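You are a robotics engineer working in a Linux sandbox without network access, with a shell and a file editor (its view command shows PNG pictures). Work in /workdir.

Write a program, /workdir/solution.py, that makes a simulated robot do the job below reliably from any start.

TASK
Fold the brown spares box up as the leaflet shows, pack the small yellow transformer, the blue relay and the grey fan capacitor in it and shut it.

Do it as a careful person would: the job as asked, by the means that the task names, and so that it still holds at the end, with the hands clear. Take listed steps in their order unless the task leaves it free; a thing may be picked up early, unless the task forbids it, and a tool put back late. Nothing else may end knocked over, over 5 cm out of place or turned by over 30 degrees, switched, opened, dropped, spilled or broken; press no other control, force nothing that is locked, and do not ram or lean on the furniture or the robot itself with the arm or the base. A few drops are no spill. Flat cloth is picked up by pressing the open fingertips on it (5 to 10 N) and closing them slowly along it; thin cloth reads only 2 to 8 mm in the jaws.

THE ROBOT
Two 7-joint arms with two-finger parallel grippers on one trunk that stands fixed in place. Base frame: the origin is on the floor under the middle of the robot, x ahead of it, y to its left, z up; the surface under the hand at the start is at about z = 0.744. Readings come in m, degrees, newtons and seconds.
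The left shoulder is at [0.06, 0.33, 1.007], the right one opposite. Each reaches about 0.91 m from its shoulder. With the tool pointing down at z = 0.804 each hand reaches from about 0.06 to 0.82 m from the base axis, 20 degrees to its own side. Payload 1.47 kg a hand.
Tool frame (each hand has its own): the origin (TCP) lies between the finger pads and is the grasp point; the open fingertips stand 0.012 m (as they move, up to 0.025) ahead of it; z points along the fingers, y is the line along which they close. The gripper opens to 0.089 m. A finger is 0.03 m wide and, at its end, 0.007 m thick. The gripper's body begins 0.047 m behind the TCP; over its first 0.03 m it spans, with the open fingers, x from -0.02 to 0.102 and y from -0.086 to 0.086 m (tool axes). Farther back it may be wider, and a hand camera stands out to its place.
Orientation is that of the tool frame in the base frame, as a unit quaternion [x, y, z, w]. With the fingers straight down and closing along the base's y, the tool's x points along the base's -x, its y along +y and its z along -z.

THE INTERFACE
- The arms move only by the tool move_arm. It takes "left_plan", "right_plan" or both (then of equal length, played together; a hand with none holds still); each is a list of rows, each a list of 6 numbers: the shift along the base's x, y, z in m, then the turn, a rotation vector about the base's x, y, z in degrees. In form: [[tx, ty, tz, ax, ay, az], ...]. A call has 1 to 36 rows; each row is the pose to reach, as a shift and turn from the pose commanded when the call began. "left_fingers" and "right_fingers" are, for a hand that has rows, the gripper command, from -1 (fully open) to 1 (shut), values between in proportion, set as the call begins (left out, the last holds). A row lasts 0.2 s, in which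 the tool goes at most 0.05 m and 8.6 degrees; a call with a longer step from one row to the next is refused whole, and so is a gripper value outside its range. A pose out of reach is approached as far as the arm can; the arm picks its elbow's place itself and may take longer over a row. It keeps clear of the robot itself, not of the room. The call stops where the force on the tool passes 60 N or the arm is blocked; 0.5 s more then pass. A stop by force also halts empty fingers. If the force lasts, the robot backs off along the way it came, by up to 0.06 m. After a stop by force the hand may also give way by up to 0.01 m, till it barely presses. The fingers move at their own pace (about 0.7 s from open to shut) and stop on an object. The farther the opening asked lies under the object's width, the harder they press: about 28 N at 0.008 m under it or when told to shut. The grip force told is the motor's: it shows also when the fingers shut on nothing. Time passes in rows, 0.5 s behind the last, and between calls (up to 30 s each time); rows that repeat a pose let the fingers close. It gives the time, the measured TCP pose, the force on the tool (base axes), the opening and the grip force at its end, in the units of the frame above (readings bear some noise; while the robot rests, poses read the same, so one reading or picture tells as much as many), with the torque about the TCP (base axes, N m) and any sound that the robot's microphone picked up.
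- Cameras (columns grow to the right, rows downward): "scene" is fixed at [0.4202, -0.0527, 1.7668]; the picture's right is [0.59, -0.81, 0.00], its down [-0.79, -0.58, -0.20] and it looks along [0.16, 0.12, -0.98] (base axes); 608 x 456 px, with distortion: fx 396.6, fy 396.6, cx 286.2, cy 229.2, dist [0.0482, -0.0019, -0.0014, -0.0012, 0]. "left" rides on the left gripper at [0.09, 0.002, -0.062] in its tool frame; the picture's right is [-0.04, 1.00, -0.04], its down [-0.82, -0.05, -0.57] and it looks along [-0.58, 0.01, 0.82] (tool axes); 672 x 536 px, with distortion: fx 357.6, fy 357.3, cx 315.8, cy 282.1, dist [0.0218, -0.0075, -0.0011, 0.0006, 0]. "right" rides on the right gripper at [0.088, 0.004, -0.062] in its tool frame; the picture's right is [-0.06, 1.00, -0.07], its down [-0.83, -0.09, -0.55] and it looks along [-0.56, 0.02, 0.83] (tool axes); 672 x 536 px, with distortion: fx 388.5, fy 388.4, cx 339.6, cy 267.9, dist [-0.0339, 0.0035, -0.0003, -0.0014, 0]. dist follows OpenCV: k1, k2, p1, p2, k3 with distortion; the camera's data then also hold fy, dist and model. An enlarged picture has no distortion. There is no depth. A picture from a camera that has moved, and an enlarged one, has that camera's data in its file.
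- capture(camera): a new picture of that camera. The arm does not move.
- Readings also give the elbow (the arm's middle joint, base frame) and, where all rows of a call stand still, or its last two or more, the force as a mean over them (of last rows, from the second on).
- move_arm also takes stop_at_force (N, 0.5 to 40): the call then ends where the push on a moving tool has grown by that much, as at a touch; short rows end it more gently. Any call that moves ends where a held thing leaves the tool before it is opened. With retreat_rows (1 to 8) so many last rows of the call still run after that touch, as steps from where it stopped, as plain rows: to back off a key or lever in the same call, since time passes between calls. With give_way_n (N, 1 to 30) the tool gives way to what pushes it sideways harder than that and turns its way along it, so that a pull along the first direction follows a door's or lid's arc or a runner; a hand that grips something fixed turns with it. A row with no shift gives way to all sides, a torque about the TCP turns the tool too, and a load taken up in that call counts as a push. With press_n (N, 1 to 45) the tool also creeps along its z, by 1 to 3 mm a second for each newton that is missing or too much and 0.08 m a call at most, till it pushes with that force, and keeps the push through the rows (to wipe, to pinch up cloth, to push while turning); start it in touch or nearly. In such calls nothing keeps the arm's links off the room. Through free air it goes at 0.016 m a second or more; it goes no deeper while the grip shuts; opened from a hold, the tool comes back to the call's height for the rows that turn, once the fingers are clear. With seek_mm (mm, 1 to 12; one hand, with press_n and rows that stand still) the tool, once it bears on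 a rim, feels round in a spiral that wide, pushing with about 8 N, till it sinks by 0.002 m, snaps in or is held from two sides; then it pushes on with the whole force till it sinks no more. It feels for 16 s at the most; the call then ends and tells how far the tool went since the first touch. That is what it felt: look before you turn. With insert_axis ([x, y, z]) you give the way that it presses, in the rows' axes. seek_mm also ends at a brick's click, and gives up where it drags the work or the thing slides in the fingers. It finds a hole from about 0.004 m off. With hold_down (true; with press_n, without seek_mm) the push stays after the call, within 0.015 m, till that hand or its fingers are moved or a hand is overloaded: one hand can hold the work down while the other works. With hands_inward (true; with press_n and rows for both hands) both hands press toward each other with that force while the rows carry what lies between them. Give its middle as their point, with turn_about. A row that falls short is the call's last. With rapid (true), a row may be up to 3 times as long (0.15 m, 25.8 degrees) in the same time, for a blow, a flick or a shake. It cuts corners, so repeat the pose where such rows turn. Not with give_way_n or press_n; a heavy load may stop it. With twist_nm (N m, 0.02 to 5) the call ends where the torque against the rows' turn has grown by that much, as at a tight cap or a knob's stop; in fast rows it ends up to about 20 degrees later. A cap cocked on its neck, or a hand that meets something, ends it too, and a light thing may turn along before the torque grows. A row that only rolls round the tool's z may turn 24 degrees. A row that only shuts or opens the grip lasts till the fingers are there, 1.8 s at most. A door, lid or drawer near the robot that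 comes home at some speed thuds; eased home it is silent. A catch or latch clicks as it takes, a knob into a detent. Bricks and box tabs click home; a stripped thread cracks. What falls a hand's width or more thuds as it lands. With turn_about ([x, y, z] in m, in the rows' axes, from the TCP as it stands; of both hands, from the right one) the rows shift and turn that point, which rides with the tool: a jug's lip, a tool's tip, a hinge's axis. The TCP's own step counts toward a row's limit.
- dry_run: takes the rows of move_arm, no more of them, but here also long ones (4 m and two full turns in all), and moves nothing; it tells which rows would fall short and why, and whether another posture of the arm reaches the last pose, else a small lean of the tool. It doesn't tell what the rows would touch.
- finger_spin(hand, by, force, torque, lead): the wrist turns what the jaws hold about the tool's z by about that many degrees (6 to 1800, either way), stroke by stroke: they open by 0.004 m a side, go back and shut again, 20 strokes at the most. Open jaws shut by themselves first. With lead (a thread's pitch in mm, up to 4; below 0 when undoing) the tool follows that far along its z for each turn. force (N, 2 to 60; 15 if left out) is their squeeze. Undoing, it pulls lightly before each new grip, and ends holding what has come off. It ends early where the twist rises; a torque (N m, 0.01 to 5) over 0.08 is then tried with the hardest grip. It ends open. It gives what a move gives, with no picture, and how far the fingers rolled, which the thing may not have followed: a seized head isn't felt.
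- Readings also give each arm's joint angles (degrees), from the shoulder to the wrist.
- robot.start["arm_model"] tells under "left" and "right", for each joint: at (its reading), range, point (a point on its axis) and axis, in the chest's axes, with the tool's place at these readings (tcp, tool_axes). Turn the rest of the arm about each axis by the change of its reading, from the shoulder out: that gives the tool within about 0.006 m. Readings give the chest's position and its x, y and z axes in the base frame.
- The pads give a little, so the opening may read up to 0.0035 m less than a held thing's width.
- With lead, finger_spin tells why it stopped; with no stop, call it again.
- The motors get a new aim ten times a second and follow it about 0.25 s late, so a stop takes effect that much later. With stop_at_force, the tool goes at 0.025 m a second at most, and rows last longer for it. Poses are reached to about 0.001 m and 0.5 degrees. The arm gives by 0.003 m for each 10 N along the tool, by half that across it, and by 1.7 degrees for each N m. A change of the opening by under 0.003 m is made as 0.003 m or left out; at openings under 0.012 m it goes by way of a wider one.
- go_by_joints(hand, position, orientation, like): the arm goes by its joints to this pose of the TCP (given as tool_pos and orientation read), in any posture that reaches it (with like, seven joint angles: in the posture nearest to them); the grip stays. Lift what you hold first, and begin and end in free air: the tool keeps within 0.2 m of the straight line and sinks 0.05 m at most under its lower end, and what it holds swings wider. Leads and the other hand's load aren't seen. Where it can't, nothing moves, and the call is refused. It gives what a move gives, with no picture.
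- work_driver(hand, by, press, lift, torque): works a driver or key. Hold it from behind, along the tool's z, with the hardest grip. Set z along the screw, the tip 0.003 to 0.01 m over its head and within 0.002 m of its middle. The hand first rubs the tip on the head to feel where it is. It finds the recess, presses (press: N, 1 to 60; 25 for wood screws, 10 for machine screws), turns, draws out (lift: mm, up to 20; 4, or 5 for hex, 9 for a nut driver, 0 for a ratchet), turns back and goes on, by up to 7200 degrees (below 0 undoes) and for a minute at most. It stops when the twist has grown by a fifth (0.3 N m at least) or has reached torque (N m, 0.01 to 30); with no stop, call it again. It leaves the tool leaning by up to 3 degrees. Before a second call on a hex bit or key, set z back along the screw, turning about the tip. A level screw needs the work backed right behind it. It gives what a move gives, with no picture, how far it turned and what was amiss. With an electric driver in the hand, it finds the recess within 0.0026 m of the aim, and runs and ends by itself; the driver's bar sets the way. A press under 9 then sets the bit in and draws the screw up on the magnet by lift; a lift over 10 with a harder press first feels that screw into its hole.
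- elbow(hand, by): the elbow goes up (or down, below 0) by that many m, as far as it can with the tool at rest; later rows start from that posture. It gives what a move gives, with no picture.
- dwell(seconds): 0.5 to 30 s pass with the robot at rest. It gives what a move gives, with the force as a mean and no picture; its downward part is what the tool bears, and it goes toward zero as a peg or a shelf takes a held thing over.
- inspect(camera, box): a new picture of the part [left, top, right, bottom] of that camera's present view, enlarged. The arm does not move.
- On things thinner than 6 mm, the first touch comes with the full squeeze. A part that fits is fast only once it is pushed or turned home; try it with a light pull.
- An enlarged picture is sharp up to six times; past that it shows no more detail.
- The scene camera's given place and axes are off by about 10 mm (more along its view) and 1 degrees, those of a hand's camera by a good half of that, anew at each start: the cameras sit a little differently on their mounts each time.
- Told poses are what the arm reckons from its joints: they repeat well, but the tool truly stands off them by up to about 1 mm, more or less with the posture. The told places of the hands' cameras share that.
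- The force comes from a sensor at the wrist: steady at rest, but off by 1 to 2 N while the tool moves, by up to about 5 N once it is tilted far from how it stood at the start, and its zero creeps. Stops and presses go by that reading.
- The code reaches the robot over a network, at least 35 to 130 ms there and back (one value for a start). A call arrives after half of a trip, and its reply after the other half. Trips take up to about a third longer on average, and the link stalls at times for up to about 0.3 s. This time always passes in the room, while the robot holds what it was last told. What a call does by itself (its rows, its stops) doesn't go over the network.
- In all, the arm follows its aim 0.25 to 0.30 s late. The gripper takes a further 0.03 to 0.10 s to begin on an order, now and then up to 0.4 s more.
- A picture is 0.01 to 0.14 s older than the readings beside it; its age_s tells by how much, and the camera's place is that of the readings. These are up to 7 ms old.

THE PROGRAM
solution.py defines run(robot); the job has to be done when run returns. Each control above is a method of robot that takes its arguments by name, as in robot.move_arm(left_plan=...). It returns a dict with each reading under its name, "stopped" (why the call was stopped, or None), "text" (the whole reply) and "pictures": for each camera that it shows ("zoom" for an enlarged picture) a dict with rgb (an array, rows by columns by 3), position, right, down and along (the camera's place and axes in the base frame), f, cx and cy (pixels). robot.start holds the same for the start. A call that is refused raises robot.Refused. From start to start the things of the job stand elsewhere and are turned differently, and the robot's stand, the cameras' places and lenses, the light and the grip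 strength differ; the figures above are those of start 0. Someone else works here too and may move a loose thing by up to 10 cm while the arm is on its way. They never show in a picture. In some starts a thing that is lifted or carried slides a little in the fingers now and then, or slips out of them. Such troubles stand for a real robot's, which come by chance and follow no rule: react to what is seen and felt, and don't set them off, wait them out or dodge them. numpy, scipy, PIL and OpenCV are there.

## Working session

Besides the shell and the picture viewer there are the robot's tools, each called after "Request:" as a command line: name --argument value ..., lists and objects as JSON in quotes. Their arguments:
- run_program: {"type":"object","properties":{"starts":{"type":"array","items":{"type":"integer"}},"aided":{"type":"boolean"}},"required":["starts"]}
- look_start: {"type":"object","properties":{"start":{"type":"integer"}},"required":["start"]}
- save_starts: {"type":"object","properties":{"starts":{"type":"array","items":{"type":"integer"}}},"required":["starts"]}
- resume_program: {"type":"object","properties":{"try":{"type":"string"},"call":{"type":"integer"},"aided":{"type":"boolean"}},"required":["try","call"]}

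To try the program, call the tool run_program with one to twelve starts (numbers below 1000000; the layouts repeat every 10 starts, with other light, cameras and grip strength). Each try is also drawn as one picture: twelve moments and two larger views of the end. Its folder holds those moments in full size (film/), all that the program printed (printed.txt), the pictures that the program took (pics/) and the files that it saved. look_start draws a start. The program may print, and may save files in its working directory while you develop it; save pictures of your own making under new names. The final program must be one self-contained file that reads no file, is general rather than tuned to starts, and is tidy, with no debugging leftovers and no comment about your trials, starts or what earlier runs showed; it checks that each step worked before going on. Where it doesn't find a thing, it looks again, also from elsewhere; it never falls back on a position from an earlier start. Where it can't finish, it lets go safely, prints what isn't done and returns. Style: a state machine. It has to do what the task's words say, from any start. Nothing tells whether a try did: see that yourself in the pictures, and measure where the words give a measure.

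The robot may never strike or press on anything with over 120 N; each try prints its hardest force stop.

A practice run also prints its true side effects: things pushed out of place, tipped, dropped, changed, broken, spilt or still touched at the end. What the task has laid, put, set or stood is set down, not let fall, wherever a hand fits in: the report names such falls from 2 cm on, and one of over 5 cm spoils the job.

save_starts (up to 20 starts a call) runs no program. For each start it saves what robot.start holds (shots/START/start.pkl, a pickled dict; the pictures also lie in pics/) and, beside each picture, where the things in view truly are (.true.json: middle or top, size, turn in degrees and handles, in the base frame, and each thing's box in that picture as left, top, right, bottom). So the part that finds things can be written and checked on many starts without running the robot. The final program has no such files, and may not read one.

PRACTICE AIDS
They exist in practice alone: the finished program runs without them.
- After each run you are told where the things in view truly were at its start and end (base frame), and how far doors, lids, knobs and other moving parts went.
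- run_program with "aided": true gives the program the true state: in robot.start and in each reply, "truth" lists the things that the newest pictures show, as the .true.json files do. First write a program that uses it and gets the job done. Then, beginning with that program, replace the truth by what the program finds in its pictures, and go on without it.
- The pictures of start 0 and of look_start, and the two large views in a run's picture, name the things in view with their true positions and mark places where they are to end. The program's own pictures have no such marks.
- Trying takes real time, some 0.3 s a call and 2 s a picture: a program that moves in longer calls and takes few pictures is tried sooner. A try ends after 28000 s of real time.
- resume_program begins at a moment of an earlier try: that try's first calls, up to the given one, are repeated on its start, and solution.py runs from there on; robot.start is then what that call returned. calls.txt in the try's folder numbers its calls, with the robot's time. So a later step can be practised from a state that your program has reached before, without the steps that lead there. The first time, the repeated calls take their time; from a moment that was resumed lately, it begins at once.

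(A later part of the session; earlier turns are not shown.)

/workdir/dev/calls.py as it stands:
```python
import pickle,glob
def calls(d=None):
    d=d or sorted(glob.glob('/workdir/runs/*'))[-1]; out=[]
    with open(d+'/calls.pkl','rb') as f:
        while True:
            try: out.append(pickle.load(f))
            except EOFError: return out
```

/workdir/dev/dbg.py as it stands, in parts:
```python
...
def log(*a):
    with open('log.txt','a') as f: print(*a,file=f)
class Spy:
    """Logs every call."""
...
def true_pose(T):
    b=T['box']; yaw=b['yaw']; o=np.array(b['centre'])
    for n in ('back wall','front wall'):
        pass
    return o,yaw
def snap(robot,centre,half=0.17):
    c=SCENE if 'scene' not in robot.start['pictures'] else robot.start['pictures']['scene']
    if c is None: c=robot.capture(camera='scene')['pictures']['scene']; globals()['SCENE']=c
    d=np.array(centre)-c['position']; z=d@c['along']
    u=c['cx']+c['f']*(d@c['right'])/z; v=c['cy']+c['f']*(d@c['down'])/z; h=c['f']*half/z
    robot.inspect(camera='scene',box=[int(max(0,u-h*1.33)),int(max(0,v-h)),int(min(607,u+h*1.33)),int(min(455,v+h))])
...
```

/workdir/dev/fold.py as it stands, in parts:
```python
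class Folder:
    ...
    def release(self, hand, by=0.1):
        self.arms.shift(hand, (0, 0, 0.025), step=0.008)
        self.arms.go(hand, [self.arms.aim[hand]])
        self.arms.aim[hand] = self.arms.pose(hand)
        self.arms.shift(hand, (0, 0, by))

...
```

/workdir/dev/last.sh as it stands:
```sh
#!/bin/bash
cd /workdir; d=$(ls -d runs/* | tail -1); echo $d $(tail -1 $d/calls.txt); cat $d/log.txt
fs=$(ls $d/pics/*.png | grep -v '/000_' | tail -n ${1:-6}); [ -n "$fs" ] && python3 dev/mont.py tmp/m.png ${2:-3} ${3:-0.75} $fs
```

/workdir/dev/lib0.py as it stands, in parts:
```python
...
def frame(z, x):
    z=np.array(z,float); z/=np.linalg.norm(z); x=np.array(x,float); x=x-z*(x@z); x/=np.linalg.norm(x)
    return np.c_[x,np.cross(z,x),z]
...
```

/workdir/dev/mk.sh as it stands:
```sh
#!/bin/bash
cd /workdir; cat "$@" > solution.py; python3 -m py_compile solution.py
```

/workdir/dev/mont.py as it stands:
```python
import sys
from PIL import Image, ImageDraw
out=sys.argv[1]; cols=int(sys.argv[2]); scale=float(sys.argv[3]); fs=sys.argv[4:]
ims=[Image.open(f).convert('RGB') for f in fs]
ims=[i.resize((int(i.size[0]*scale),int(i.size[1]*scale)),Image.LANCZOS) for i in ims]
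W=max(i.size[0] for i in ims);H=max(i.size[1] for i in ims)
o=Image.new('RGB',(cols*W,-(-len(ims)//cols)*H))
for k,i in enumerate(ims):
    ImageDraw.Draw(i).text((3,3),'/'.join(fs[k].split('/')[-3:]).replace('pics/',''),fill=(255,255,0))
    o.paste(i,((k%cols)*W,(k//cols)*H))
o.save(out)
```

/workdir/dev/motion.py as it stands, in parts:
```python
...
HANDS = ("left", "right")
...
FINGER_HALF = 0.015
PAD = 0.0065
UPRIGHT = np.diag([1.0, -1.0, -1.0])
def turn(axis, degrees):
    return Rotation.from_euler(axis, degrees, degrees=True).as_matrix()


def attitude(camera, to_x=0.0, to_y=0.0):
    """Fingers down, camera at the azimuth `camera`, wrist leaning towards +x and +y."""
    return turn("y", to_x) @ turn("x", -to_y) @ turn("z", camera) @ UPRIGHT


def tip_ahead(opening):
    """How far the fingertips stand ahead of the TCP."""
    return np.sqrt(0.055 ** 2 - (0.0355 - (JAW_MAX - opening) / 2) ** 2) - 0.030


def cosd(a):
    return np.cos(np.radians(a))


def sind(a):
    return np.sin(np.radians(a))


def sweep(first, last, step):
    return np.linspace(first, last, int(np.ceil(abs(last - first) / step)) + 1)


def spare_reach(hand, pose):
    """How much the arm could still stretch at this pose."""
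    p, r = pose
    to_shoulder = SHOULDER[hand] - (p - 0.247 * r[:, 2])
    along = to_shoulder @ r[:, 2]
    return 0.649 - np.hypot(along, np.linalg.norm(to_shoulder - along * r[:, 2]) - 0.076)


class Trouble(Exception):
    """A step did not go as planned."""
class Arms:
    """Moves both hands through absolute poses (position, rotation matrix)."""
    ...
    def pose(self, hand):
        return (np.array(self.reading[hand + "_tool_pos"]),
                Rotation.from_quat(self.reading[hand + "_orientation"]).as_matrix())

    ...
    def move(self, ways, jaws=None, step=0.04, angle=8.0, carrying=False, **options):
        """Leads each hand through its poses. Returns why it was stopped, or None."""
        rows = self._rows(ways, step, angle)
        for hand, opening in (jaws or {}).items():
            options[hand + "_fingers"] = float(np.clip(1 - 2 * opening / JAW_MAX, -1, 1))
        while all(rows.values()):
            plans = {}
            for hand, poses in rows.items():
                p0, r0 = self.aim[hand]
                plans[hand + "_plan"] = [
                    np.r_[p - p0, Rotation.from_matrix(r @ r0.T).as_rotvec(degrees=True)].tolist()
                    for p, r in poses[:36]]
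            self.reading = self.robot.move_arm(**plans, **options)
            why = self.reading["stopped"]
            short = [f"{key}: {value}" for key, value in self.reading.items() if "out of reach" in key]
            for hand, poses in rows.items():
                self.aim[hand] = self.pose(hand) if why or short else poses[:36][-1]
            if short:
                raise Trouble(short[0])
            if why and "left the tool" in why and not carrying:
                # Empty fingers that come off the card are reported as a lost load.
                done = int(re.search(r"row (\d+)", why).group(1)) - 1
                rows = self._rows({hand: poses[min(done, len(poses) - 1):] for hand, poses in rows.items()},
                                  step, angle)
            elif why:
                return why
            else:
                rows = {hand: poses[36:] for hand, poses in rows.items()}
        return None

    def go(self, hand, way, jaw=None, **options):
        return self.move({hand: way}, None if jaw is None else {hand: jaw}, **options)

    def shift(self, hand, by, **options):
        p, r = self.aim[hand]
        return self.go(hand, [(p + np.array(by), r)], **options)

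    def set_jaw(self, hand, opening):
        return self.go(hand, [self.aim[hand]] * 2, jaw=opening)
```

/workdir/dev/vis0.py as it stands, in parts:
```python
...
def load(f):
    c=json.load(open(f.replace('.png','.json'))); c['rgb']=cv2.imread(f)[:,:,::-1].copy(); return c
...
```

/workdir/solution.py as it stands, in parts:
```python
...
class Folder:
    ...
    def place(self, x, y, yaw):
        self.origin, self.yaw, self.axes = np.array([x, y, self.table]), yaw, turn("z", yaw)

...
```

View /workdir/runs/014_start0/film/07_49s.png

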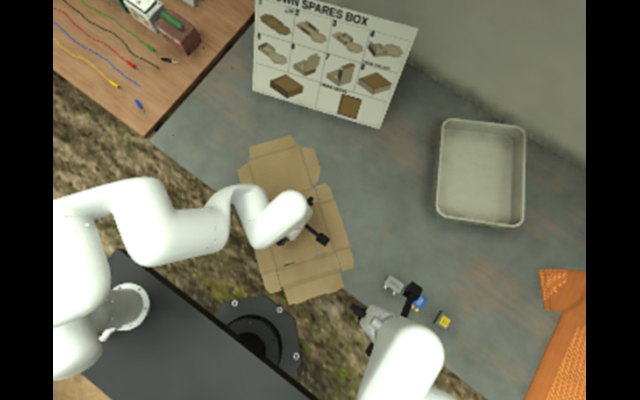

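```bash
cd /workdir && python3 -c "
import sys; sys.path.insert(0,'dev')
from calls import calls
import numpy as np
np.set_printoptions(precision=4,suppress=True)
c=calls('runs/014_start0')
n,kw,r=c[22]
print(np.array(kw['left_plan'])); print({k:v for k,v in kw.items() if 'plan' not in k})
for i in range(20,27): print(i+1,c[i][2]['left_tool_pos'],c[i][2]['left_wrist_force'],c[i][2]['left_gripper_width'])
c=calls('runs/013_start0')
for i in range(len(c)): 
    if 'left_tool_pos' in c[i][2]: print(i+1,c[i][2]['left_tool_pos'],c[i][2]['left_wrist_force'],c[i][2]['left_wrist_torque'],c[i][2]['left_gripper_width'])
"
```

```text
[[ -0.0185  -0.0032   0.       0.       0.       0.    ]
 [ -0.037   -0.0063   0.       0.       0.       0.    ]
 [ -0.0555  -0.0095   0.       0.       0.       0.    ]
 [ -0.0739  -0.0126   0.       0.       0.       0.    ]
 [ -0.0924  -0.0158   0.       0.       0.       0.    ]
 [ -0.1109  -0.019    0.       0.       0.       0.    ]
 [ -0.1109  -0.0265   0.       0.       0.      -5.75  ]
 [ -0.1109  -0.034    0.       0.       0.     -11.5   ]
 [ -0.1109  -0.0415   0.       0.       0.     -17.25  ]
 [ -0.1109  -0.049    0.       0.       0.     -23.    ]
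 [ -0.1109  -0.0565   0.       0.       0.     -28.75  ]
 [ -0.1109  -0.064    0.       0.       0.     -34.5   ]
 [ -0.1109  -0.0715   0.       0.       0.     -40.25  ]
 [ -0.1109  -0.079    0.       0.       0.     -46.    ]
 [ -0.1109  -0.0865   0.       0.       0.     -51.75  ]
 [ -0.1109  -0.094    0.       0.       0.     -57.5   ]
 [ -0.1109  -0.1015   0.       0.       0.     -63.25  ]
 [ -0.1109  -0.109    0.       0.       0.     -69.    ]
 [ -0.1109  -0.1165   0.       0.       0.     -74.75  ]
 [ -0.1109  -0.124    0.       0.       0.     -80.5   ]
 [ -0.1109  -0.1315   0.       0.       0.     -86.25  ]
 [ -0.1109  -0.139    0.      -0.      -0.     -92.    ]]
{'press_n': 12}
21 [0.6262, 0.219, 0.7658] [-0.2, 0.4, 0.2] 0.07
22 [0.6283, 0.2184, 0.7645] [-3.1, 1.4, 12.2] 0.0716
23 [0.5176, 0.0804, 0.7517] [-0.2, 2.1, 7.5] 0.0742
24 [0.5149, 0.0797, 0.7715] [0.2, 0.1, -0.2] 0.0696
25 [0.5147, 0.0798, 0.7914] [0.0, 0.3, -0.2] 0.0696
26 [0.5148, 0.0798, 0.7913] [-0.3, 0.5, -0.1] 0.0696
27 [0.5147, 0.0806, 0.8909] [-0.1, 0.1, -0.4] 0.0696
1 [0.4203, 0.2393, 1.0] [0.0, 0.1, 0.0] [-0.01, 0.0, 0.0] 0.0888
2 [0.6268, 0.2085, 0.7697] [0.1, 0.0, 0.3] [0.02, 0.01, 0.0] 0.0502
3 [0.628, 0.2081, 0.7693] [-1.7, 0.3, 8.1] [0.04, 0.12, 0.0] 0.0505
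4 [0.5073, 0.1197, 0.7694] [-0.5, 1.3, 7.9] [0.11, 0.05, 0.14] 0.0508
5 [0.5047, 0.1194, 0.7898] [-0.1, 0.0, 0.0] [0.01, -0.01, -0.01] 0.0502
6 [0.5048, 0.1193, 0.7898] [-0.2, -0.1, 0.0] [0.02, -0.02, -0.01] 0.0502
7 [0.5052, 0.12, 0.8898] [-0.2, 0.3, -0.1] [-0.04, -0.03, 0.0] 0.0502
8 [0.4201, 0.3204, 0.963] [0.0, -0.3, -0.1] [0.05, -0.01, 0.0] 0.0502
10 [0.4908, 0.152, 0.771] [-0.2, 0.6, 0.5] [-0.04, -0.01, 0.01] 0.0399
11 [0.4929, 0.1524, 0.7702] [-4.9, 1.2, 20.8] [-0.07, 0.13, -0.04] 0.0416
12 [0.493, 0.1523, 0.7702] [-4.6, 1.1, 20.8] [-0.03, 0.21, -0.04] 0.0416
13 [0.4931, 0.1522, 0.7702] [-4.2, 1.1, 20.4] [-0.01, 0.18, -0.03] 0.0416
14 [0.4932, 0.1522, 0.7703] [-4.2, 1.2, 20.5] [-0.03, 0.15, -0.03] 0.0416
15 [0.4932, 0.1522, 0.7703] [-4.0, 1.5, 20.3] [-0.08, 0.17, -0.04] 0.0416
16 [0.4933, 0.1522, 0.7703] [-3.6, 1.2, 19.9] [-0.04, 0.19, -0.05] 0.0416
17 [0.4911, 0.1518, 0.7842] [0.3, 0.1, 0.1] [-0.01, 0.05, -0.01] 0.0399
18 [0.4911, 0.1518, 0.7843] [0.2, 0.4, 0.0] [-0.04, 0.04, -0.01] 0.0399
19 [0.4911, 0.1518, 0.8845] [0.0, 0.2, -0.1] [-0.02, 0.0, 0.0] 0.0399
20 [0.4201, 0.3198, 0.9637] [0.2, 0.2, 0.0] [-0.03, 0.02, 0.01] 0.0399
22 [0.42, 0.3199, 0.9635] [0.2, 0.3, 0.0] [-0.03, 0.03, 0.0] 0.0399
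23 [0.4199, 0.3199, 0.9635] [0.0, 0.1, -0.2] [0.01, 0.01, 0.0] 0.0399
24 [0.3332, 0.1457, 0.8563] [0.0, 0.4, -0.5] [-0.05, -0.11, -0.02] 0.0221
25 [0.3642, 0.1646, 0.8924] [0.2, 0.1, -0.3] [0.0, -0.07, -0.01] 0.0221
26 [0.4263, 0.1712, 0.8938] [0.0, 0.4, -0.2] [-0.05, -0.09, -0.03] 0.0221
27 [0.3787, 0.1904, 0.9047] [0.0, 0.7, -0.3] [-0.07, -0.07, -0.05] 0.0221
28 [0.3393, 0.2087, 0.98] [-0.1, 0.7, -0.5] [-0.08, -0.11, -0.05] 0.0221
29 [0.3395, 0.2087, 0.9796] [0.0, 0.6, 0.0] [-0.05, -0.05, -0.04] 0.0221
30 [0.3395, 0.2087, 0.9797] [-0.2, 0.8, -0.4] [-0.09, -0.11, -0.05] 0.0221
31 [0.3395, 0.2087, 0.9797] [-0.2, 0.7, -0.3] [-0.09, -0.11, -0.04] 0.0221
32 [0.3937, 0.3449, 1.0589] [-0.2, 0.1, 0.0] [0.0, -0.02, 0.0] 0.0221
33 [0.3938, 0.3456, 1.0587] [-0.3, 0.1, 0.1] [0.0, -0.03, 0.0] 0.0221
```

```bash
cd /workdir && cat > dev/e5.py <<'E'
def run(robot):
    robot=Spy(robot); f=Folder(robot); a=f.arms
    robot.capture(camera='left')
    snap(robot,a.pose('left')[0],0.12)
    r=robot.dwell(seconds=1); log(r['left_tool_pos'],r['left_wrist_force'],r['left_wrist_torque'])
    f.release('left',0.02)
    robot.capture(camera='left')
E
dev/mk.sh dev/motion.py dev/dbg.py dev/fold.py dev/e5.py
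```

```text
(no output)
```

Request:
resume_program --try "runs/014_start0" --call 23 --aided true

```text
start 0: the program ran to its end; ended at 55 s after 9 calls; force stops 0; side effects: none; picture: runs/015_start0/film.png
truly, at the start (base frame, m): brown spares box middle [0.628, 0.159, 0.745], turned 2.0 degrees; small yellow transformer middle [0.524, -0.102, 0.754], turned -86.0 degrees; brown spares box inside top [0.628, 0.161, 0.747], turned 2.0 degrees; blue relay middle [0.61, -0.086, 0.755], turned 155.0 degrees; grey fan capacitor middle [0.753, -0.02, 0.753], turned 65.0 degrees; brown spares box left side middle [0.517, 0.155, 0.745], turned to 0.0 degrees (shut 90.0, open 0.0); brown spares box left back ear middle [0.514, 0.255, 0.745], turned to 0.0 degrees (shut 90.0, open 0.0); brown spares box left front ear middle [0.521, 0.053, 0.745], turned to -0.0 degrees (shut 90.0, open 0.0); brown spares box left lid wing middle [0.521, 0.354, 0.745], turned to 0.0 degrees (shut 90.0, open 0.0); brown spares box back wall middle [0.624, 0.26, 0.745], turned to -0.0 degrees (shut 90.0, open 0.0); brown spares box inner wall middle [0.633, 0.004, 0.745], turned to 0.0 degrees (shut 90.0, open 0.0); brown spares box front wall middle [0.631, 0.058, 0.745], turned to -0.0 degrees (shut 90.0, open 0.0); brown spares box lid middle [0.621, 0.355, 0.745], turned to 0.0 degrees (shut 90.0, open 0.0); brown spares box wall top middle [0.632, 0.031, 0.745], turned to -0.0 degrees (shut 90.0, open 0.0); brown spares box lid flap middle [0.618, 0.446, 0.745], turned to 0.0 degrees (shut 90.0, open 0.0); brown spares box right side middle [0.738, 0.163, 0.745], turned to 0.0 degrees (shut 90.0, open 0.0)
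truly, at the end (base frame, m): brown spares box middle [0.494, 0.054, 0.745], turned -38.0 degrees; small yellow transformer middle [0.534, -0.4, 0.754], turned 0.0 degrees; brown spares box inside top [0.495, 0.056, 0.747], turned -38.0 degrees; blue relay middle [0.535, -0.32, 0.755], turned 180.0 degrees; grey fan capacitor middle [0.534, -0.241, 0.753], turned 90.0 degrees; brown spares box back wall middle [0.556, 0.134, 0.745], turned to -0.0 degrees (shut 90.0, open 0.0); brown spares box right side middle [0.581, -0.013, 0.745], turned to 0.0 degrees (shut 90.0, open 0.0); brown spares box left side middle [0.406, 0.122, 0.745], turned to 0.0 degrees (shut 90.0, open 0.0); brown spares box right back ear middle [0.643, 0.066, 0.745], turned to 0.0 degrees (shut 90.0, open 0.0); brown spares box left back ear middle [0.468, 0.201, 0.745], turned to 0.1 degrees (shut 90.0, open 0.0); brown spares box front wall middle [0.432, -0.025, 0.745], turned to 0.0 degrees (shut 90.0, open 0.0); brown spares box lid middle [0.614, 0.21, 0.745], turned to 0.0 degrees (shut 90.0, open 0.0); brown spares box wall top middle [0.415, -0.047, 0.745], turned to 0.0 degrees (shut 90.0, open 0.0); brown spares box right front ear middle [0.518, -0.094, 0.745], turned to 0.0 degrees (shut 90.0, open 0.0); brown spares box left front ear middle [0.344, 0.041, 0.745], turned to 0.0 degrees (shut 90.0, open 0.0); brown spares box inner wall middle [0.399, -0.068, 0.745], turned to -0.0 degrees (shut 90.0, open 0.0)
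truly, parts that move: brown spares box left side turns from 90 (shut) to 0 (open) degrees: 0 at the start, 0 to 0 on the way, 0 at the end; brown spares box left back ear turns from 90 (shut) to 0 (open) degrees: 0 at the start, 0 to 0.1 on the way, 0.1 at the end; brown spares box left front ear turns from 90 (shut) to 0 (open) degrees: -0 at the start, -0 to -0 on the way, 0 at the end; brown spares box left lid wing turns from 90 (shut) to 0 (open) degrees: 0 at the start, 0 to 0 on the way, 0 at the end; brown spares box back wall turns from 90 (shut) to 0 (open) degrees: -0 at the start, -0 to -0 on the way, -0 at the end; brown spares box inner wall turns from 90 (shut) to 0 (open) degrees: 0 at the start, 0 to 0 on the way, -0 at the end; brown spares box front wall turns from 90 (shut) to 0 (open) degrees: -0 at the start, -0 to -0 on the way, 0 at the end; brown spares box lid turns from 90 (shut) to 0 (open) degrees: 0 at the start, 0 to 0 on the way, 0 at the end
```

```bash
cd /workdir && dev/last.sh 3 3 0.8
```

```text
runs/015_start0 32 55.3 s capture
1 capt t-1 box(494,55,745)y-38t0
2 capt t-1
3 insp t-1
4 dwel t51 Fl(-0.0,1.8,7.8) Gl74.2/3N
[0.5177, 0.0804, 0.7517] [0.0, 2.0, 7.8] [-0.04, 0.01, 0.05]
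5 moveL t52 box(494,54,745)y-38t0 STOP row 4 (left hand): the held thing left the tool; the commanded pose i
6 moveL t53
7 moveL t54
8 moveL t55
9 capt t-1
```

View /workdir/tmp/m.png

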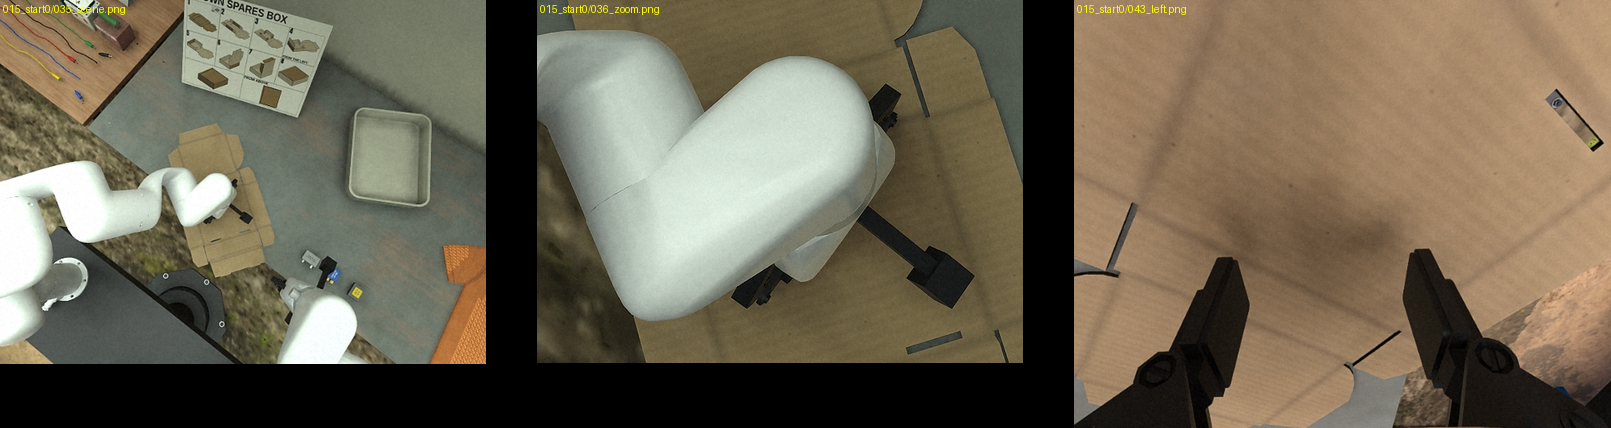

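```bash
cd /workdir && ls runs/015_start0/pics; python3 dev/mont.py tmp/m.png 1 0.8 $(ls runs/015_start0/pics/*left.png | grep -v 000_ | head -1)
```

```text
034_left.json
034_left.png
035_scene.json
035_scene.png
036_zoom.json
036_zoom.png
043_left.json
043_left.png
```

View /workdir/tmp/m.png

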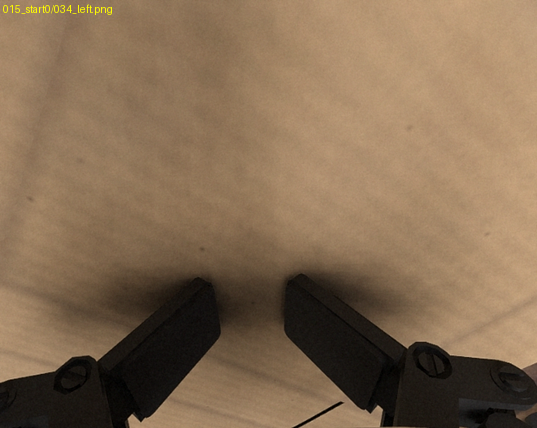

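```bash
cd /workdir
cat > dev/fold.py <<'E'


class Frame:
    """A place and axes in the base frame."""

    def __init__(self, origin, axes):
        self.origin, self.axes = np.array(origin, float), axes

    def point(self, p):
        return self.origin + np.array(p) @ self.axes.T

    def child(self, offset, rotation=np.eye(3)):
        return Frame(self.point(offset), self.axes @ rotation)

    @property
    def yaw(self):
        return np.degrees(np.arctan2(self.axes[1, 0], self.axes[0, 0]))

    def tool(self, point, att, jaw=0.0, finger=0):
        """Tool pose with the middle of the fingertips, or the edge of pad `finger` (+-1), at a point."""
        r = self.axes @ att
        return self.point(point) - r @ [0, finger * jaw / 2, tip_ahead(jaw)], r

    def touch(self, point, att, push):
        """Tool pose in which the shut fingertips, pushing along `push`, just reach a point."""
        lead = np.clip(5 * (np.array(push) @ att)[:2], -1, 1) * [FINGER_HALF, PAD]
        return self.tool(np.array(point) - att[:, :2] @ lead, att)


CARD = 0.003
HALF_X, HALF_Y, EAR_Y = 0.0865, 0.0765, 0.074
DOWN = (0, 0, -1)
SIDE_OF = {"left": -1, "right": 1}
OTHER = {"left": "right", "right": "left"}


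class Folder:
    def __init__(self, robot):
        self.robot = robot
        self.arms = Arms(robot)
        self.table = 0.7437
        self.edge = 0.455
        self.locate()

    def flat(self, x, y, yaw):
        return Frame((x, y, self.table), turn("z", yaw))

    def locate(self):
        o, yaw = true_pose(self.robot.T)
        self.box = self.flat(o[0], o[1], yaw)

    def home(self):
        ways = {h: [(np.array([0.42, s * 0.24, 1.0]), turn("z", s * a) @ UPRIGHT) for a in (-90, 0)] for h, s in zip(HANDS, (1, -1))}
        self.arms.move(ways)

    def rest(self, *hands):
        self.arms.move({h: [(np.array([0.42, 0.07 - SIDE_OF[h] * 0.27, self.table + 0.2]), UPRIGHT)] for h in hands})

    def press(self, spots, force):
        """Sets shut fingers down on the card; spots: hand -> (x, y, attitude) in the box frame."""
        ways = {h: [self.box.touch((x, y, z), att, DOWN) for z in (0.11, 0.03, 0.008, CARD + 0.0005)]
                for h, (x, y, att) in spots.items()}
        self.arms.move(ways, jaws=dict.fromkeys(spots, 0.0))
        self.arms.move({h: way[-1:] * 5 for h, way in ways.items()}, press_n=force, hold_down=True, insert_axis=list(DOWN))

    def release(self, *hands):
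        aim = self.arms.aim
        self.arms.move({h: [(aim[h][0] + [0, 0, 0.02], aim[h][1])] * 2 for h in hands}, step=0.008)
        aim.update({h: self.arms.pose(h) for h in hands})
        self.arms.move({h: [(aim[h][0] + [0, 0, 0.09], aim[h][1])] for h in hands})

    def drag(self, spots, goal):
        start = np.r_[self.box.origin[:2], self.box.yaw]
        lean = {"left": attitude(0, -10, 12), "right": attitude(0, -10, -20)}
        self.press({h: (*spot, self.box.axes.T @ lean[h]) for h, spot in spots.items()}, 4)
        frames = [self.flat(*(start + (np.array(goal) - start) * [t * t, t, t])) for t in np.linspace(0, 1, 9)[1:]]
        self.arms.move({h: [f.touch((*spot, CARD + 0.0005), f.axes.T @ lean[h], DOWN) for f in frames] for h, spot in spots.items()},
                       step=0.015, press_n=4, insert_axis=list(DOWN))
        self.release(*spots)
        self.locate()

    def fold_side(self, hand, bend=137):
        s = SIDE_OF[hand]
        self.press({OTHER[hand]: (-s * 0.01, 0.04, attitude(90, -s * 8))}, 15)
        self.locate()
        att = attitude(90 + 90 * s, s * 55)
        def pose(a):
            r, y = np.interp(a, [-10, 30], [0.043, 0.038]), np.interp(a, [30, 70], [-0.045, -0.045])
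            push = np.array([-s * sind(a), 0, cosd(a)])
            return self.box.touch(np.array([s * (HALF_X + r * cosd(a)), y, CARD / 2 + r * sind(a)]) - push * CARD / 2, att, push)
        out = lambda x, z: self.box.touch((s * x, -0.045, z), att, (0, 0, 1))
        self.arms.go(hand, [out(0.17, 0.1), out(0.17, -0.006), out(0.15, -0.008), out(0.135, -0.008)], jaw=0)
        self.arms.go(hand, [pose(a) for a in sweep(-10, 45, 7)])
        self.arms.go(hand, [pose(a) for a in sweep(50, bend, 7)])
        self.arms.go(hand, [pose(a) for a in sweep(bend, 50, 12)] + [out(0.17, 0.1)])
        self.release(OTHER[hand])
        self.rest(*HANDS)

    def grip_side(self, hand, y, angle=84):
        s = SIDE_OF[hand]
        att = attitude(90, s * (90 - angle))
        pose = lambda r: self.box.tool((s * (HALF_X + r * cosd(angle)), y, CARD / 2 + r * sind(angle)), att, CARD)
        self.arms.go(hand, [pose(0.12), pose(0.05), pose(0.02)], jaw=0.035)
        self.arms.set_jaw(hand, 0)

    def let_go(self, hand, jaw=0.035, back=0.08):
        self.arms.set_jaw(hand, jaw)
        self.arms.shift(hand, -back * self.arms.aim[hand][1][:, 2])

    def fold_ears(self, hand, bend=155):
        s = SIDE_OF[hand]
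        self.grip_side(OTHER[hand], 0.0)
        self.locate()
        side = self.box.child((s * HALF_X, 0, CARD / 2), turn("y", s * 10))
        att = attitude(90 - 90 * s)
        for e in (-1, 1):
            def pose(a, z=0.022):
                push = np.array([-s * cosd(a), -e * sind(a), 0])
                reach = CARD / 2 + FINGER_HALF * abs(push[0]) + PAD * abs(push[1])
                return side.tool(np.array([-s * 0.038 * sind(a), e * (EAR_Y + 0.038 * cosd(a)), z]) - push * reach, att)
            self.arms.go(hand, [pose(-15, 0.08), pose(-15)], jaw=0)
            self.arms.go(hand, [pose(a) for a in sweep(-15, 90, 10)])
            self.arms.go(hand, [pose(a) for a in sweep(90, bend, 10)])
            self.arms.go(hand, [pose(a) for a in sweep(bend, 70, 15)] + [pose(70, 0.08)])
        self.let_go(OTHER[hand])
        self.rest(*HANDS)

    def raise_front(self):
        self.press({"left": (0.0, 0.035, attitude(90, -8))}, 15)
        self.locate()
        att = attitude(180, 60)
        def pose(a, x=0.075):
            push = np.array([0, sind(a), cosd(a)])
            spot = np.array([x, -HALF_Y - 0.036 * cosd(a), CARD / 2 + 0.036 * sind(a)]) - push * CARD / 2
            return self.box.touch(spot - [0, 0, 0.007], att, (0, 0.5, 1))
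        self.arms.go("right", [self.box.tool((0.14, -0.125, 0.1), att), pose(-15, 0.13), pose(-15)], jaw=0)
        self.arms.go("right", [pose(a) for a in sweep(-15, 45, 7)])
        self.arms.go("right", [pose(a) for a in sweep(50, 92, 7)])
        self.arms.go("right", [pose(a) for a in sweep(92, 25, 12)] + [pose(25, 0.13), self.box.tool((0.14, -0.125, 0.1), att)])
        self.release("left")
        self.rest(*HANDS)

    def part_pose(self, xy, z, r, jaw):
        low = FINGER_HALF * abs(r[2, 0])
        return (np.array([xy[0], xy[1], self.table + z + low]) - r[:, 2] * tip_ahead(jaw), r)

    def grip_attitude(self, hand, xy, closing):
        """Least lean about the closing line with which the hand reaches the place."""
        camera = (closing + 90 + 90) % 180 - 90
        for lean in (0, 10, -10, 20, -20, 30, -30, 38, -38):
            for cam in (camera, camera - 180 * np.sign(camera)):
                r = turn("z", cam) @ turn("y", lean) @ UPRIGHT
                if lean <= 10 and abs(cam) < 135 and spare_reach(hand, self.part_pose(xy, 0.05, r, 0.04)) > 0.02:
                    return r
        raise Trouble("out of reach")

    def pick(self, name):
        t = self.robot.T[name]
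        closing = t["yaw"] + (0 if "capac" in name else 90)
        width = t["size"][0 if "capac" in name else 1]
        r = self.grip_attitude("right", t["centre"], closing)
        pose = lambda z: self.part_pose(t["centre"], z, r, width)
        self.arms.go("right", [pose(0.06), pose(0.02), pose(0.004)], jaw=width + 0.02)
        self.arms.set_jaw("right", width - 0.01)
        self.arms.go("right", [pose(0.034)])
        return r, width

    def park(self, name, xy):
        r, width = self.pick(name)
        r = turn("z", -np.degrees(np.arctan2(r[1, 0], r[0, 0]))) @ r
        pose = lambda z: self.part_pose(xy, z, r, width)
        self.arms.go("right", [pose(0.034), pose(0.008), pose(0.004)])
        self.arms.set_jaw("right", width + 0.02)
        self.arms.go("right", [pose(0.06)])
E
cat > dev/e5.py <<'E'
def run(robot):
    robot=Spy(robot); f=Folder(robot); a=f.arms
    try:
        f.drag({'left':(0,0.055)},(f.edge+0.09,0.04,f.box.yaw))
        f.drag({'left':(0,0.22),'right':(0.07,0.045)},(f.edge-0.01,0.1,-90))
        f.rest(*HANDS); snap(robot,f.box.origin,0.3)
        f.fold_side('right'); f.locate(); f.fold_side('left'); f.locate(); snap(robot,f.box.origin)
        f.fold_ears('right'); f.locate(); f.fold_ears('left'); f.locate(); snap(robot,f.box.origin)
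        f.raise_front()
    except Trouble as e: log('TROUBLE',e)
    snap(robot,f.box.origin)
E
dev/mk.sh dev/motion.py dev/dbg.py dev/fold.py dev/e5.py
```

```text
(no output)
```

Request:
resume_program --try "runs/014_start0" --call 20 --aided true

```text
start 0: the program ran to its end; ended at 99 s after 26 calls; force stops 2, the hardest at 94 N; side effects: spares is still touched; picture: runs/016_start0/film.png
truly, at the start (base frame, m): brown spares box middle [0.628, 0.159, 0.745], turned 2.0 degrees; small yellow transformer middle [0.524, -0.102, 0.754], turned -86.0 degrees; brown spares box inside top [0.628, 0.161, 0.747], turned 2.0 degrees; blue relay middle [0.61, -0.086, 0.755], turned 155.0 degrees; grey fan capacitor middle [0.753, -0.02, 0.753], turned 65.0 degrees; brown spares box left side middle [0.517, 0.155, 0.745], turned to 0.0 degrees (shut 90.0, open 0.0); brown spares box left back ear middle [0.514, 0.255, 0.745], turned to 0.0 degrees (shut 90.0, open 0.0); brown spares box left front ear middle [0.521, 0.053, 0.745], turned to -0.0 degrees (shut 90.0, open 0.0); brown spares box left lid wing middle [0.521, 0.354, 0.745], turned to 0.0 degrees (shut 90.0, open 0.0); brown spares box back wall middle [0.624, 0.26, 0.745], turned to -0.0 degrees (shut 90.0, open 0.0); brown spares box inner wall middle [0.633, 0.004, 0.745], turned to 0.0 degrees (shut 90.0, open 0.0); brown spares box front wall middle [0.631, 0.058, 0.745], turned to -0.0 degrees (shut 90.0, open 0.0); brown spares box lid middle [0.621, 0.355, 0.745], turned to 0.0 degrees (shut 90.0, open 0.0); brown spares box wall top middle [0.632, 0.031, 0.745], turned to -0.0 degrees (shut 90.0, open 0.0); brown spares box lid flap middle [0.618, 0.446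, 0.745], turned to 0.0 degrees (shut 90.0, open 0.0); brown spares box right side middle [0.738, 0.163, 0.745], turned to 0.0 degrees (shut 90.0, open 0.0)
truly, at the end (base frame, m): brown spares box middle [0.442, 0.058, 0.745], turned -63.0 degrees; small yellow transformer middle [0.534, -0.4, 0.754], turned 0.0 degrees; brown spares box inside top [0.443, 0.059, 0.747], turned -63.0 degrees; blue relay middle [0.535, -0.32, 0.755], turned 180.0 degrees; grey fan capacitor middle [0.534, -0.241, 0.753], turned 90.0 degrees; brown spares box back wall middle [0.531, 0.104, 0.745], turned to 0.0 degrees (shut 90.0, open 0.0); brown spares box right side middle [0.492, -0.041, 0.745], turned to 0.0 degrees (shut 90.0, open 0.0); brown spares box right back ear middle [0.581, 0.005, 0.745], turned to 0.0 degrees (shut 90.0, open 0.0); brown spares box left side middle [0.391, 0.156, 0.745], turned to 0.0 degrees (shut 90.0, open 0.0); brown spares box front wall middle [0.352, 0.012, 0.745], turned to -0.0 degrees (shut 90.0, open 0.0); brown spares box left back ear middle [0.48, 0.202, 0.745], turned to 0.0 degrees (shut 90.0, open 0.0); brown spares box left front ear middle [0.3, 0.109, 0.745], turned to 0.0 degrees (shut 90.0, open 0.0); brown spares box lid middle [0.616, 0.148, 0.745], turned to -0.0 degrees (shut 90.0, open 0.0); brown spares box wall top middle [0.328, -0.001, 0.745], turned to -0.0 degrees (shut 90.0, open 0.0); brown spares box right front ear middle [0.401, -0.087, 0.745], turned to 0.0 degrees (shut 90.0, open 0.0); brown spares box right lid wing middle [0.665, 0.06, 0.745], turned to 0.0 degrees (shut 90.0, open 0.0)
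truly, parts that move: brown spares box left side turns from 90 (shut) to 0 (open) degrees: 0 at the start, 0 to 0 on the way, 0 at the end; brown spares box left back ear turns from 90 (shut) to 0 (open) degrees: 0 at the start, 0 to 0 on the way, 0 at the end; brown spares box left front ear turns from 90 (shut) to 0 (open) degrees: -0 at the start, -0 to -0 on the way, 0 at the end; brown spares box left lid wing turns from 90 (shut) to 0 (open) degrees: 0 at the start, 0 to 0 on the way, 0 at the end; brown spares box back wall turns from 90 (shut) to 0 (open) degrees: -0 at the start, -0 to -0 on the way, 0 at the end; brown spares box inner wall turns from 90 (shut) to 0 (open) degrees: 0 at the start, 0 to 0 on the way, -0 at the end; brown spares box front wall turns from 90 (shut) to 0 (open) degrees: -0 at the start, -0 to -0 on the way, -0 at the end; brown spares box lid turns from 90 (shut) to 0 (open) degrees: 0 at the start, 0 to 0 on the way, -0 at the end
```

```bash
cd /workdir && dev/last.sh 4 2 0.9
```

```text
runs/016_start0 46 98.7 s inspect
1 moveL t42 box(628,159,745)y2t0
2 moveL t44 Fl(-0.9,0.2,3.0)
3 moveL t48 box(552,44,745)y3t0 Fl(1.1,0.5,3.6)
4 moveL t49 box(550,44,745)y3t0
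5 moveL t50
6 moveLR t54
7 moveLR t56 box(551,45,745)y3t0 Fl(-0.4,0.7,2.9) Fr(-0.6,-0.7,3.0)
8 moveLR t61 box(437,57,745)y-63t0 Fl(-0.4,0.7,3.2) Fr(1.5,0.2,4.2)
9 moveLR t62 box(436,57,745)y-63t0
10 moveLR t64
11 moveLR t66
12 capt t-1
13 insp t-1
14 moveL t70
15 moveL t71 box(439,55,745)y-63t0 Fl(-2.6,1.8,12.8)
16 moveR t76 Fl(-0.7,0.8,2.4) Fr(-2.5,-1.9,5.9) STOP row 20 (right hand): the force on the tool passed its limit at 60 N (
17 moveR t77 Fl(-1.3,0.5,3.4) Fr(1.9,0.8,7.8) STOP row 3 (right hand): the force on the tool passed its limit at 94 N (t
18 moveR t81 box(440,55,745)y-63t0 Fl(-0.4,0.0,2.1)
19 moveR t84 box(439,55,745)y-63t0 Fl(-0.1,0.4,2.0)
20 moveL t85
21 moveL t87
22 moveLR t91
23 moveR t94
24 moveR t95 box(441,58,745)y-63t0 Fr(-1.7,-1.8,11.9)
25 moveL t99 box(442,58,745)y-63t0 ELBOWl0.93 Fr(-1.4,-1.5,14.2) SHORT l row 11 (row 11: the arm would meet the robot's body; short by 0.003 m and 1.0 degrees)
TROUBLE left hand out of reach, approached as far as the arm can: row 11 (row 11: the arm would meet the robot's body; short by 0.003 m and 1.0 degrees)
26 insp t-1
```

View /workdir/tmp/m.png

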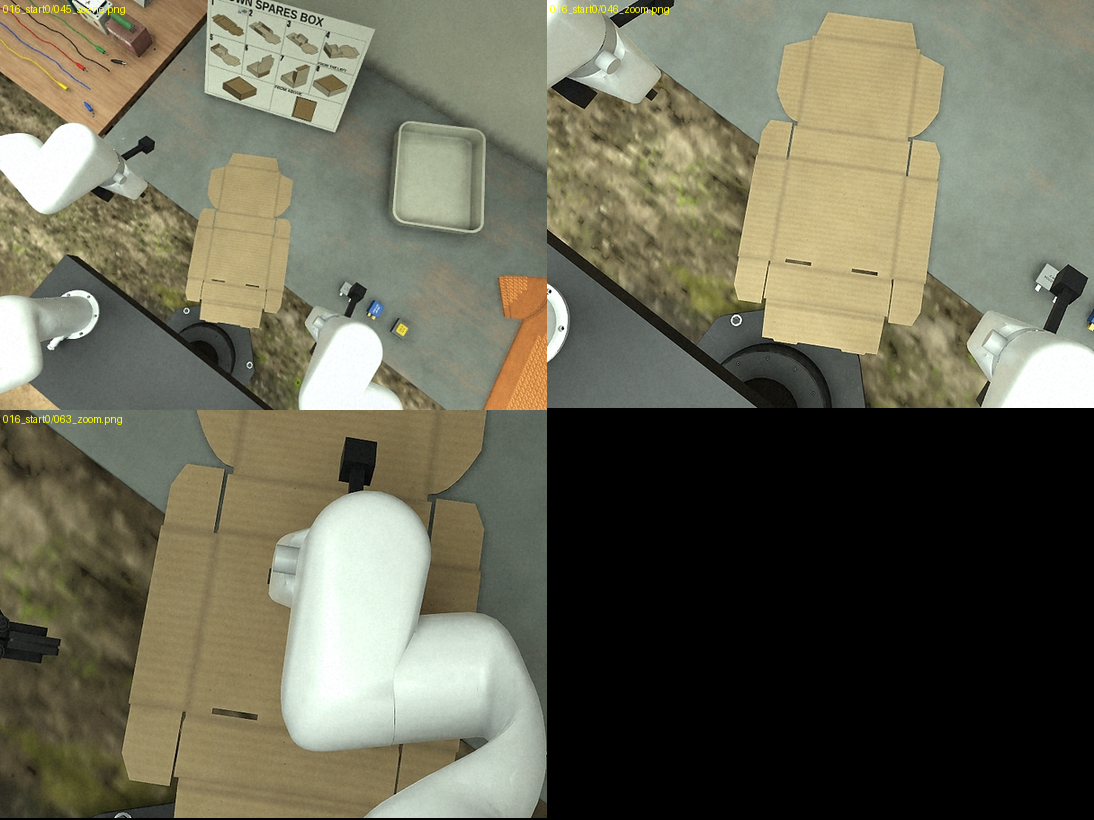

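```bash
cd /workdir && python3 - <<'E'
s=open('dev/motion.py').read()
s=s.replace("""            elif why:
                return why
""","""            elif why and "stop_at_force" not in options:
                raise Trouble(why)
            elif why:
                return why
""")
open('dev/motion.py','w').write(s)
E
cat > dev/e6.py <<'E'
def run(robot):
    robot=Spy(robot); f=Folder(robot); a=f.arms; d=-1
    for name,att,force,step,spot in (('vert',attitude(0),4,0.015,0.055),('leany',attitude(0,-15),4,0.015,0.055),('leanx',attitude(0,0,15),4,0.015,0.055),
        ('leanx',attitude(0,0,15),8,0.015,0.055),('leany',attitude(0,-15),8,0.015,0.055),('leany slow',attitude(0,-15),8,0.005,0.055),
        ('leany lid',attitude(0,-15),4,0.015,0.2),('leanx lid',attitude(0,0,15),4,0.015,0.2),('leany lid',attitude(0,-15),8,0.015,0.2),('vert lid',attitude(0),8,0.015,0.2)):
        f.press({'left':(0,spot,att)},force); f.locate(); p0=f.box.point((0,spot,0)); t0=a.pose('left')[0]
        a.shift('left',(0,d*0.12,0),step=step,press_n=force,insert_axis=list(DOWN)); f.locate()
        log('###',name,force,'card',(f.box.point((0,spot,0))-p0)*1000,'tool',(a.pose('left')[0]-t0)*1000,a.force('left'))
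        f.release('left'); f.locate(); d=-d
E
dev/mk.sh dev/motion.py dev/dbg.py dev/fold.py dev/e6.py
```

```text
(no output)
```

Request:
resume_program --try "runs/014_start0" --call 20 --aided true

```text
start 0: the program ran to its end; ended at 131 s after 50 calls; force stops 0; side effects: none; picture: runs/017_start0/film.png
truly, at the start (base frame, m): brown spares box middle [0.628, 0.159, 0.745], turned 2.0 degrees; small yellow transformer middle [0.524, -0.102, 0.754], turned -86.0 degrees; brown spares box inside top [0.628, 0.161, 0.747], turned 2.0 degrees; blue relay middle [0.61, -0.086, 0.755], turned 155.0 degrees; grey fan capacitor middle [0.753, -0.02, 0.753], turned 65.0 degrees; brown spares box left side middle [0.517, 0.155, 0.745], turned to 0.0 degrees (shut 90.0, open 0.0); brown spares box left back ear middle [0.514, 0.255, 0.745], turned to 0.0 degrees (shut 90.0, open 0.0); brown spares box left front ear middle [0.521, 0.053, 0.745], turned to -0.0 degrees (shut 90.0, open 0.0); brown spares box left lid wing middle [0.521, 0.354, 0.745], turned to 0.0 degrees (shut 90.0, open 0.0); brown spares box back wall middle [0.624, 0.26, 0.745], turned to -0.0 degrees (shut 90.0, open 0.0); brown spares box inner wall middle [0.633, 0.004, 0.745], turned to 0.0 degrees (shut 90.0, open 0.0); brown spares box front wall middle [0.631, 0.058, 0.745], turned to -0.0 degrees (shut 90.0, open 0.0); brown spares box lid middle [0.621, 0.355, 0.745], turned to 0.0 degrees (shut 90.0, open 0.0); brown spares box wall top middle [0.632, 0.031, 0.745], turned to -0.0 degrees (shut 90.0, open 0.0); brown spares box lid flap middle [0.618, 0.446, 0.745], turned to 0.0 degrees (shut 90.0, open 0.0); brown spares box right side middle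 [0.738, 0.163, 0.745], turned to 0.0 degrees (shut 90.0, open 0.0)
truly, at the end (base frame, m): brown spares box middle [0.655, 0.166, 0.745], turned 4.0 degrees; small yellow transformer middle [0.534, -0.4, 0.754], turned 0.0 degrees; brown spares box inside top [0.655, 0.168, 0.747], turned 4.0 degrees; blue relay middle [0.535, -0.32, 0.755], turned 180.0 degrees; grey fan capacitor middle [0.534, -0.241, 0.753], turned 90.0 degrees; brown spares box lid middle [0.64, 0.362, 0.745], turned to 0.0 degrees (shut 90.0, open 0.0); brown spares box lid flap middle [0.634, 0.453, 0.745], turned to 0.0 degrees (shut 90.0, open 0.0); brown spares box left lid wing middle [0.54, 0.358, 0.745], turned to 0.0 degrees (shut 90.0, open 0.0); brown spares box right lid wing middle [0.74, 0.372, 0.745], turned to 0.0 degrees (shut 90.0, open 0.0); brown spares box back wall middle [0.647, 0.267, 0.745], turned to -0.0 degrees (shut 90.0, open 0.0); brown spares box left back ear middle [0.537, 0.258, 0.745], turned to 0.0 degrees (shut 90.0, open 0.0); brown spares box right back ear middle [0.758, 0.274, 0.745], turned to 0.0 degrees (shut 90.0, open 0.0); brown spares box left side middle [0.545, 0.158, 0.745], turned to 0.0 degrees (shut 90.0, open 0.0); brown spares box right side middle [0.765, 0.174, 0.745], turned to 0.0 degrees (shut 90.0, open 0.0); leaflet middle [0.939, 0.272, 0.876], turned -73.0 degrees; brown spares box front wall middle [0.662, 0.066, 0.745], turned to -0.0 degrees (shut 90.0, open 0.0)
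truly, parts that move: brown spares box left side turns from 90 (shut) to 0 (open) degrees: 0 at the start, 0 to 0 on the way, 0 at the end; brown spares box left back ear turns from 90 (shut) to 0 (open) degrees: 0 at the start, 0 to 0 on the way, 0 at the end; brown spares box left front ear turns from 90 (shut) to 0 (open) degrees: -0 at the start, -0 to -0 on the way, 0 at the end; brown spares box left lid wing turns from 90 (shut) to 0 (open) degrees: 0 at the start, 0 to 0 on the way, 0 at the end; brown spares box back wall turns from 90 (shut) to 0 (open) degrees: -0 at the start, -0 to -0 on the way, -0 at the end; brown spares box inner wall turns from 90 (shut) to 0 (open) degrees: 0 at the start, 0 to 0 on the way, 0 at the end; brown spares box front wall turns from 90 (shut) to 0 (open) degrees: -0 at the start, -0 to -0 on the way, -0 at the end; brown spares box lid turns from 90 (shut) to 0 (open) degrees: 0 at the start, 0 to 0 on the way, 0 at the end
```

```bash
cd /workdir && dev/last.sh 4 2 0.9 | grep -E '###|TROU'; python3 -c "
import sys; sys.path.insert(0,'dev')
from calls import calls
c=calls('runs/016_start0')
for i in (6,7,15,24):
    r=c[i][2]; print(i+1,[(k,v) for k,v in r.items() if 'joint angles' in k or 'tool_pos' in k or 'elbow' in k])
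import pickle; print(pickle.load(open('shots/0/start.pkl','rb'))['arm_model']['left'])
"
```

```text
### vert 4 card [   0.041  -107.0419    0.    ] tool [  -0.6 -120.5    0.2] [-0.2  1.3  4.3]
### leany 4 card [  2. 106.   0.] tool [ -0.7 119.8   0.1] [-0.1 -0.6  3.3]
### leanx 4 card [   1.959  -110.9581    0.    ] tool [   0.  -120.7    0.3] [-0.1  1.3  4.1]
### leanx 8 card [  0.041  114.9581   0.    ] tool [  0.5 118.4   0. ] [-0.2 -2.1  7.7]
### leany 8 card [   2.959  -114.9581    0.    ] tool [   0.5 -118.7    0. ] [-0.6  2.5  8.1]
### leany slow 8 card [  3. 115.   0.] tool [  1.3 118.4  -0.1] [-0.2 -1.4  8.7]
### leany lid 4 card [   0.5127 -108.1523    0.    ] tool [  -0.2 -119.8    0.1] [-0.6  0.9  4.1]
### leanx lid 4 card [  0. 108.   0.] tool [ -0.1 120.2   0.1] [-0.1 -1.1  3.8]
### leany lid 8 card [   3.5159 -109.2131    0.    ] tool [   1.5 -118.4    0.2] [-0.2  3.1  8.5]
### vert lid 8 card [  3. 111.   0.] tool [  0.  118.2   0.1] [-0.4 -1.9  9.5]
7 [('left_tool_pos', [0.5476, 0.263, 0.773]), ('left_joint angles', [28.5, 20.8, -21.5, 130.4, 46.6, 25.2, -33.6]), ('left_elbow', [0.201, 0.2751, 1.263]), ('right_tool_pos', [0.6269, 0.0907, 0.7726]), ('right_joint angles', [27.2, 48.9, 9.6, 85.7, 9.7, 27.3, 22.7]), ('right_elbow', [0.2829, -0.2061, 1.161])]
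8 [('left_tool_pos', [0.6731, 0.0984, 0.7729]), ('left_joint angles', [35.4, 43.9, -19.6, 93.2, 37.4, 36.1, -7.3]), ('left_elbow', [0.2651, 0.206, 1.184]), ('right_tool_pos', [0.5003, 0.0277, 0.7729]), ('right_joint angles', [21.9, 28.5, 16.8, 123.7, 15.9, 9.5, 18.5]), ('right_elbow', [0.225, -0.2469, 1.2411])]
16 [('left_tool_pos', [0.4707, 0.0811, 0.7711]), ('left_joint angles', [47.6, 19.1, -16.1, 132.2, 24.1, 23.8, 37.8]), ('left_elbow', [0.168, 0.2338, 1.2671]), ('right_tool_pos', [0.4874, -0.142, 0.7702]), ('right_joint angles', [14.1, 38.0, -13.1, 109.4, 57.5, 78.4, -152.1]), ('right_elbow', [0.277, -0.2881, 1.207])]
25 [('left_tool_pos', [0.3138, 0.2166, 0.848]), ('left_joint angles', [24.7, -99.2, -123.9, 181.1, -88.3, 57.0, -44.1]), ('left_elbow', [-0.18, 0.4881, 0.9308]), ('right_tool_pos', [0.4814, 0.0618, 0.7709]), ('right_joint angles', [27.4, 34.8, 14.9, 105.4, -1.7, 38.6, 13.6]), ('right_elbow', [0.2389, -0.2221, 1.2191])]
{'at': [72.0, -26.19, -42.89, 125.03, -18.06, 75.5, -143.08], 'range': [[-175.0, 175.0], [-116.0, 118.0], [-175.0, 175.0], [-3.0, 181.0], [-175.0, 175.0], [-95.0, 178.0], [-175.0, 175.0]], 'point': [[0.06, 0.33, 0.0], [0.06, 0.33, 0.0], [0.02, 0.453, 0.2629], [0.0647, 0.4312, 0.2799], [0.3592, 0.2405, 0.2655], [0.3592, 0.2405, 0.2655], [0.42, 0.1949, 0.1685]], 'axis': [[0.0, 0.0, -1.0], [0.951, 0.309, 0.0], [0.1364, -0.4197, -0.8973], [0.508, 0.8073, -0.3004], [-0.7747, 0.5807, 0.2503], [0.5997, 0.8002, -0.0002], [0.0001, 0.0002, 1.0]], 'slides': [False, False, False, False, False, False, False], 'tcp': [0.42, 0.1949, 0.0187], 'tool_axes': [[-1.0, -0.0013, 0.0001], [-0.0013, 1.0, -0.0002], [-0.0001, -0.0002, -1.0]]}ls: cannot access 'runs/017_start0/pics/*.png': No such file or directory
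```

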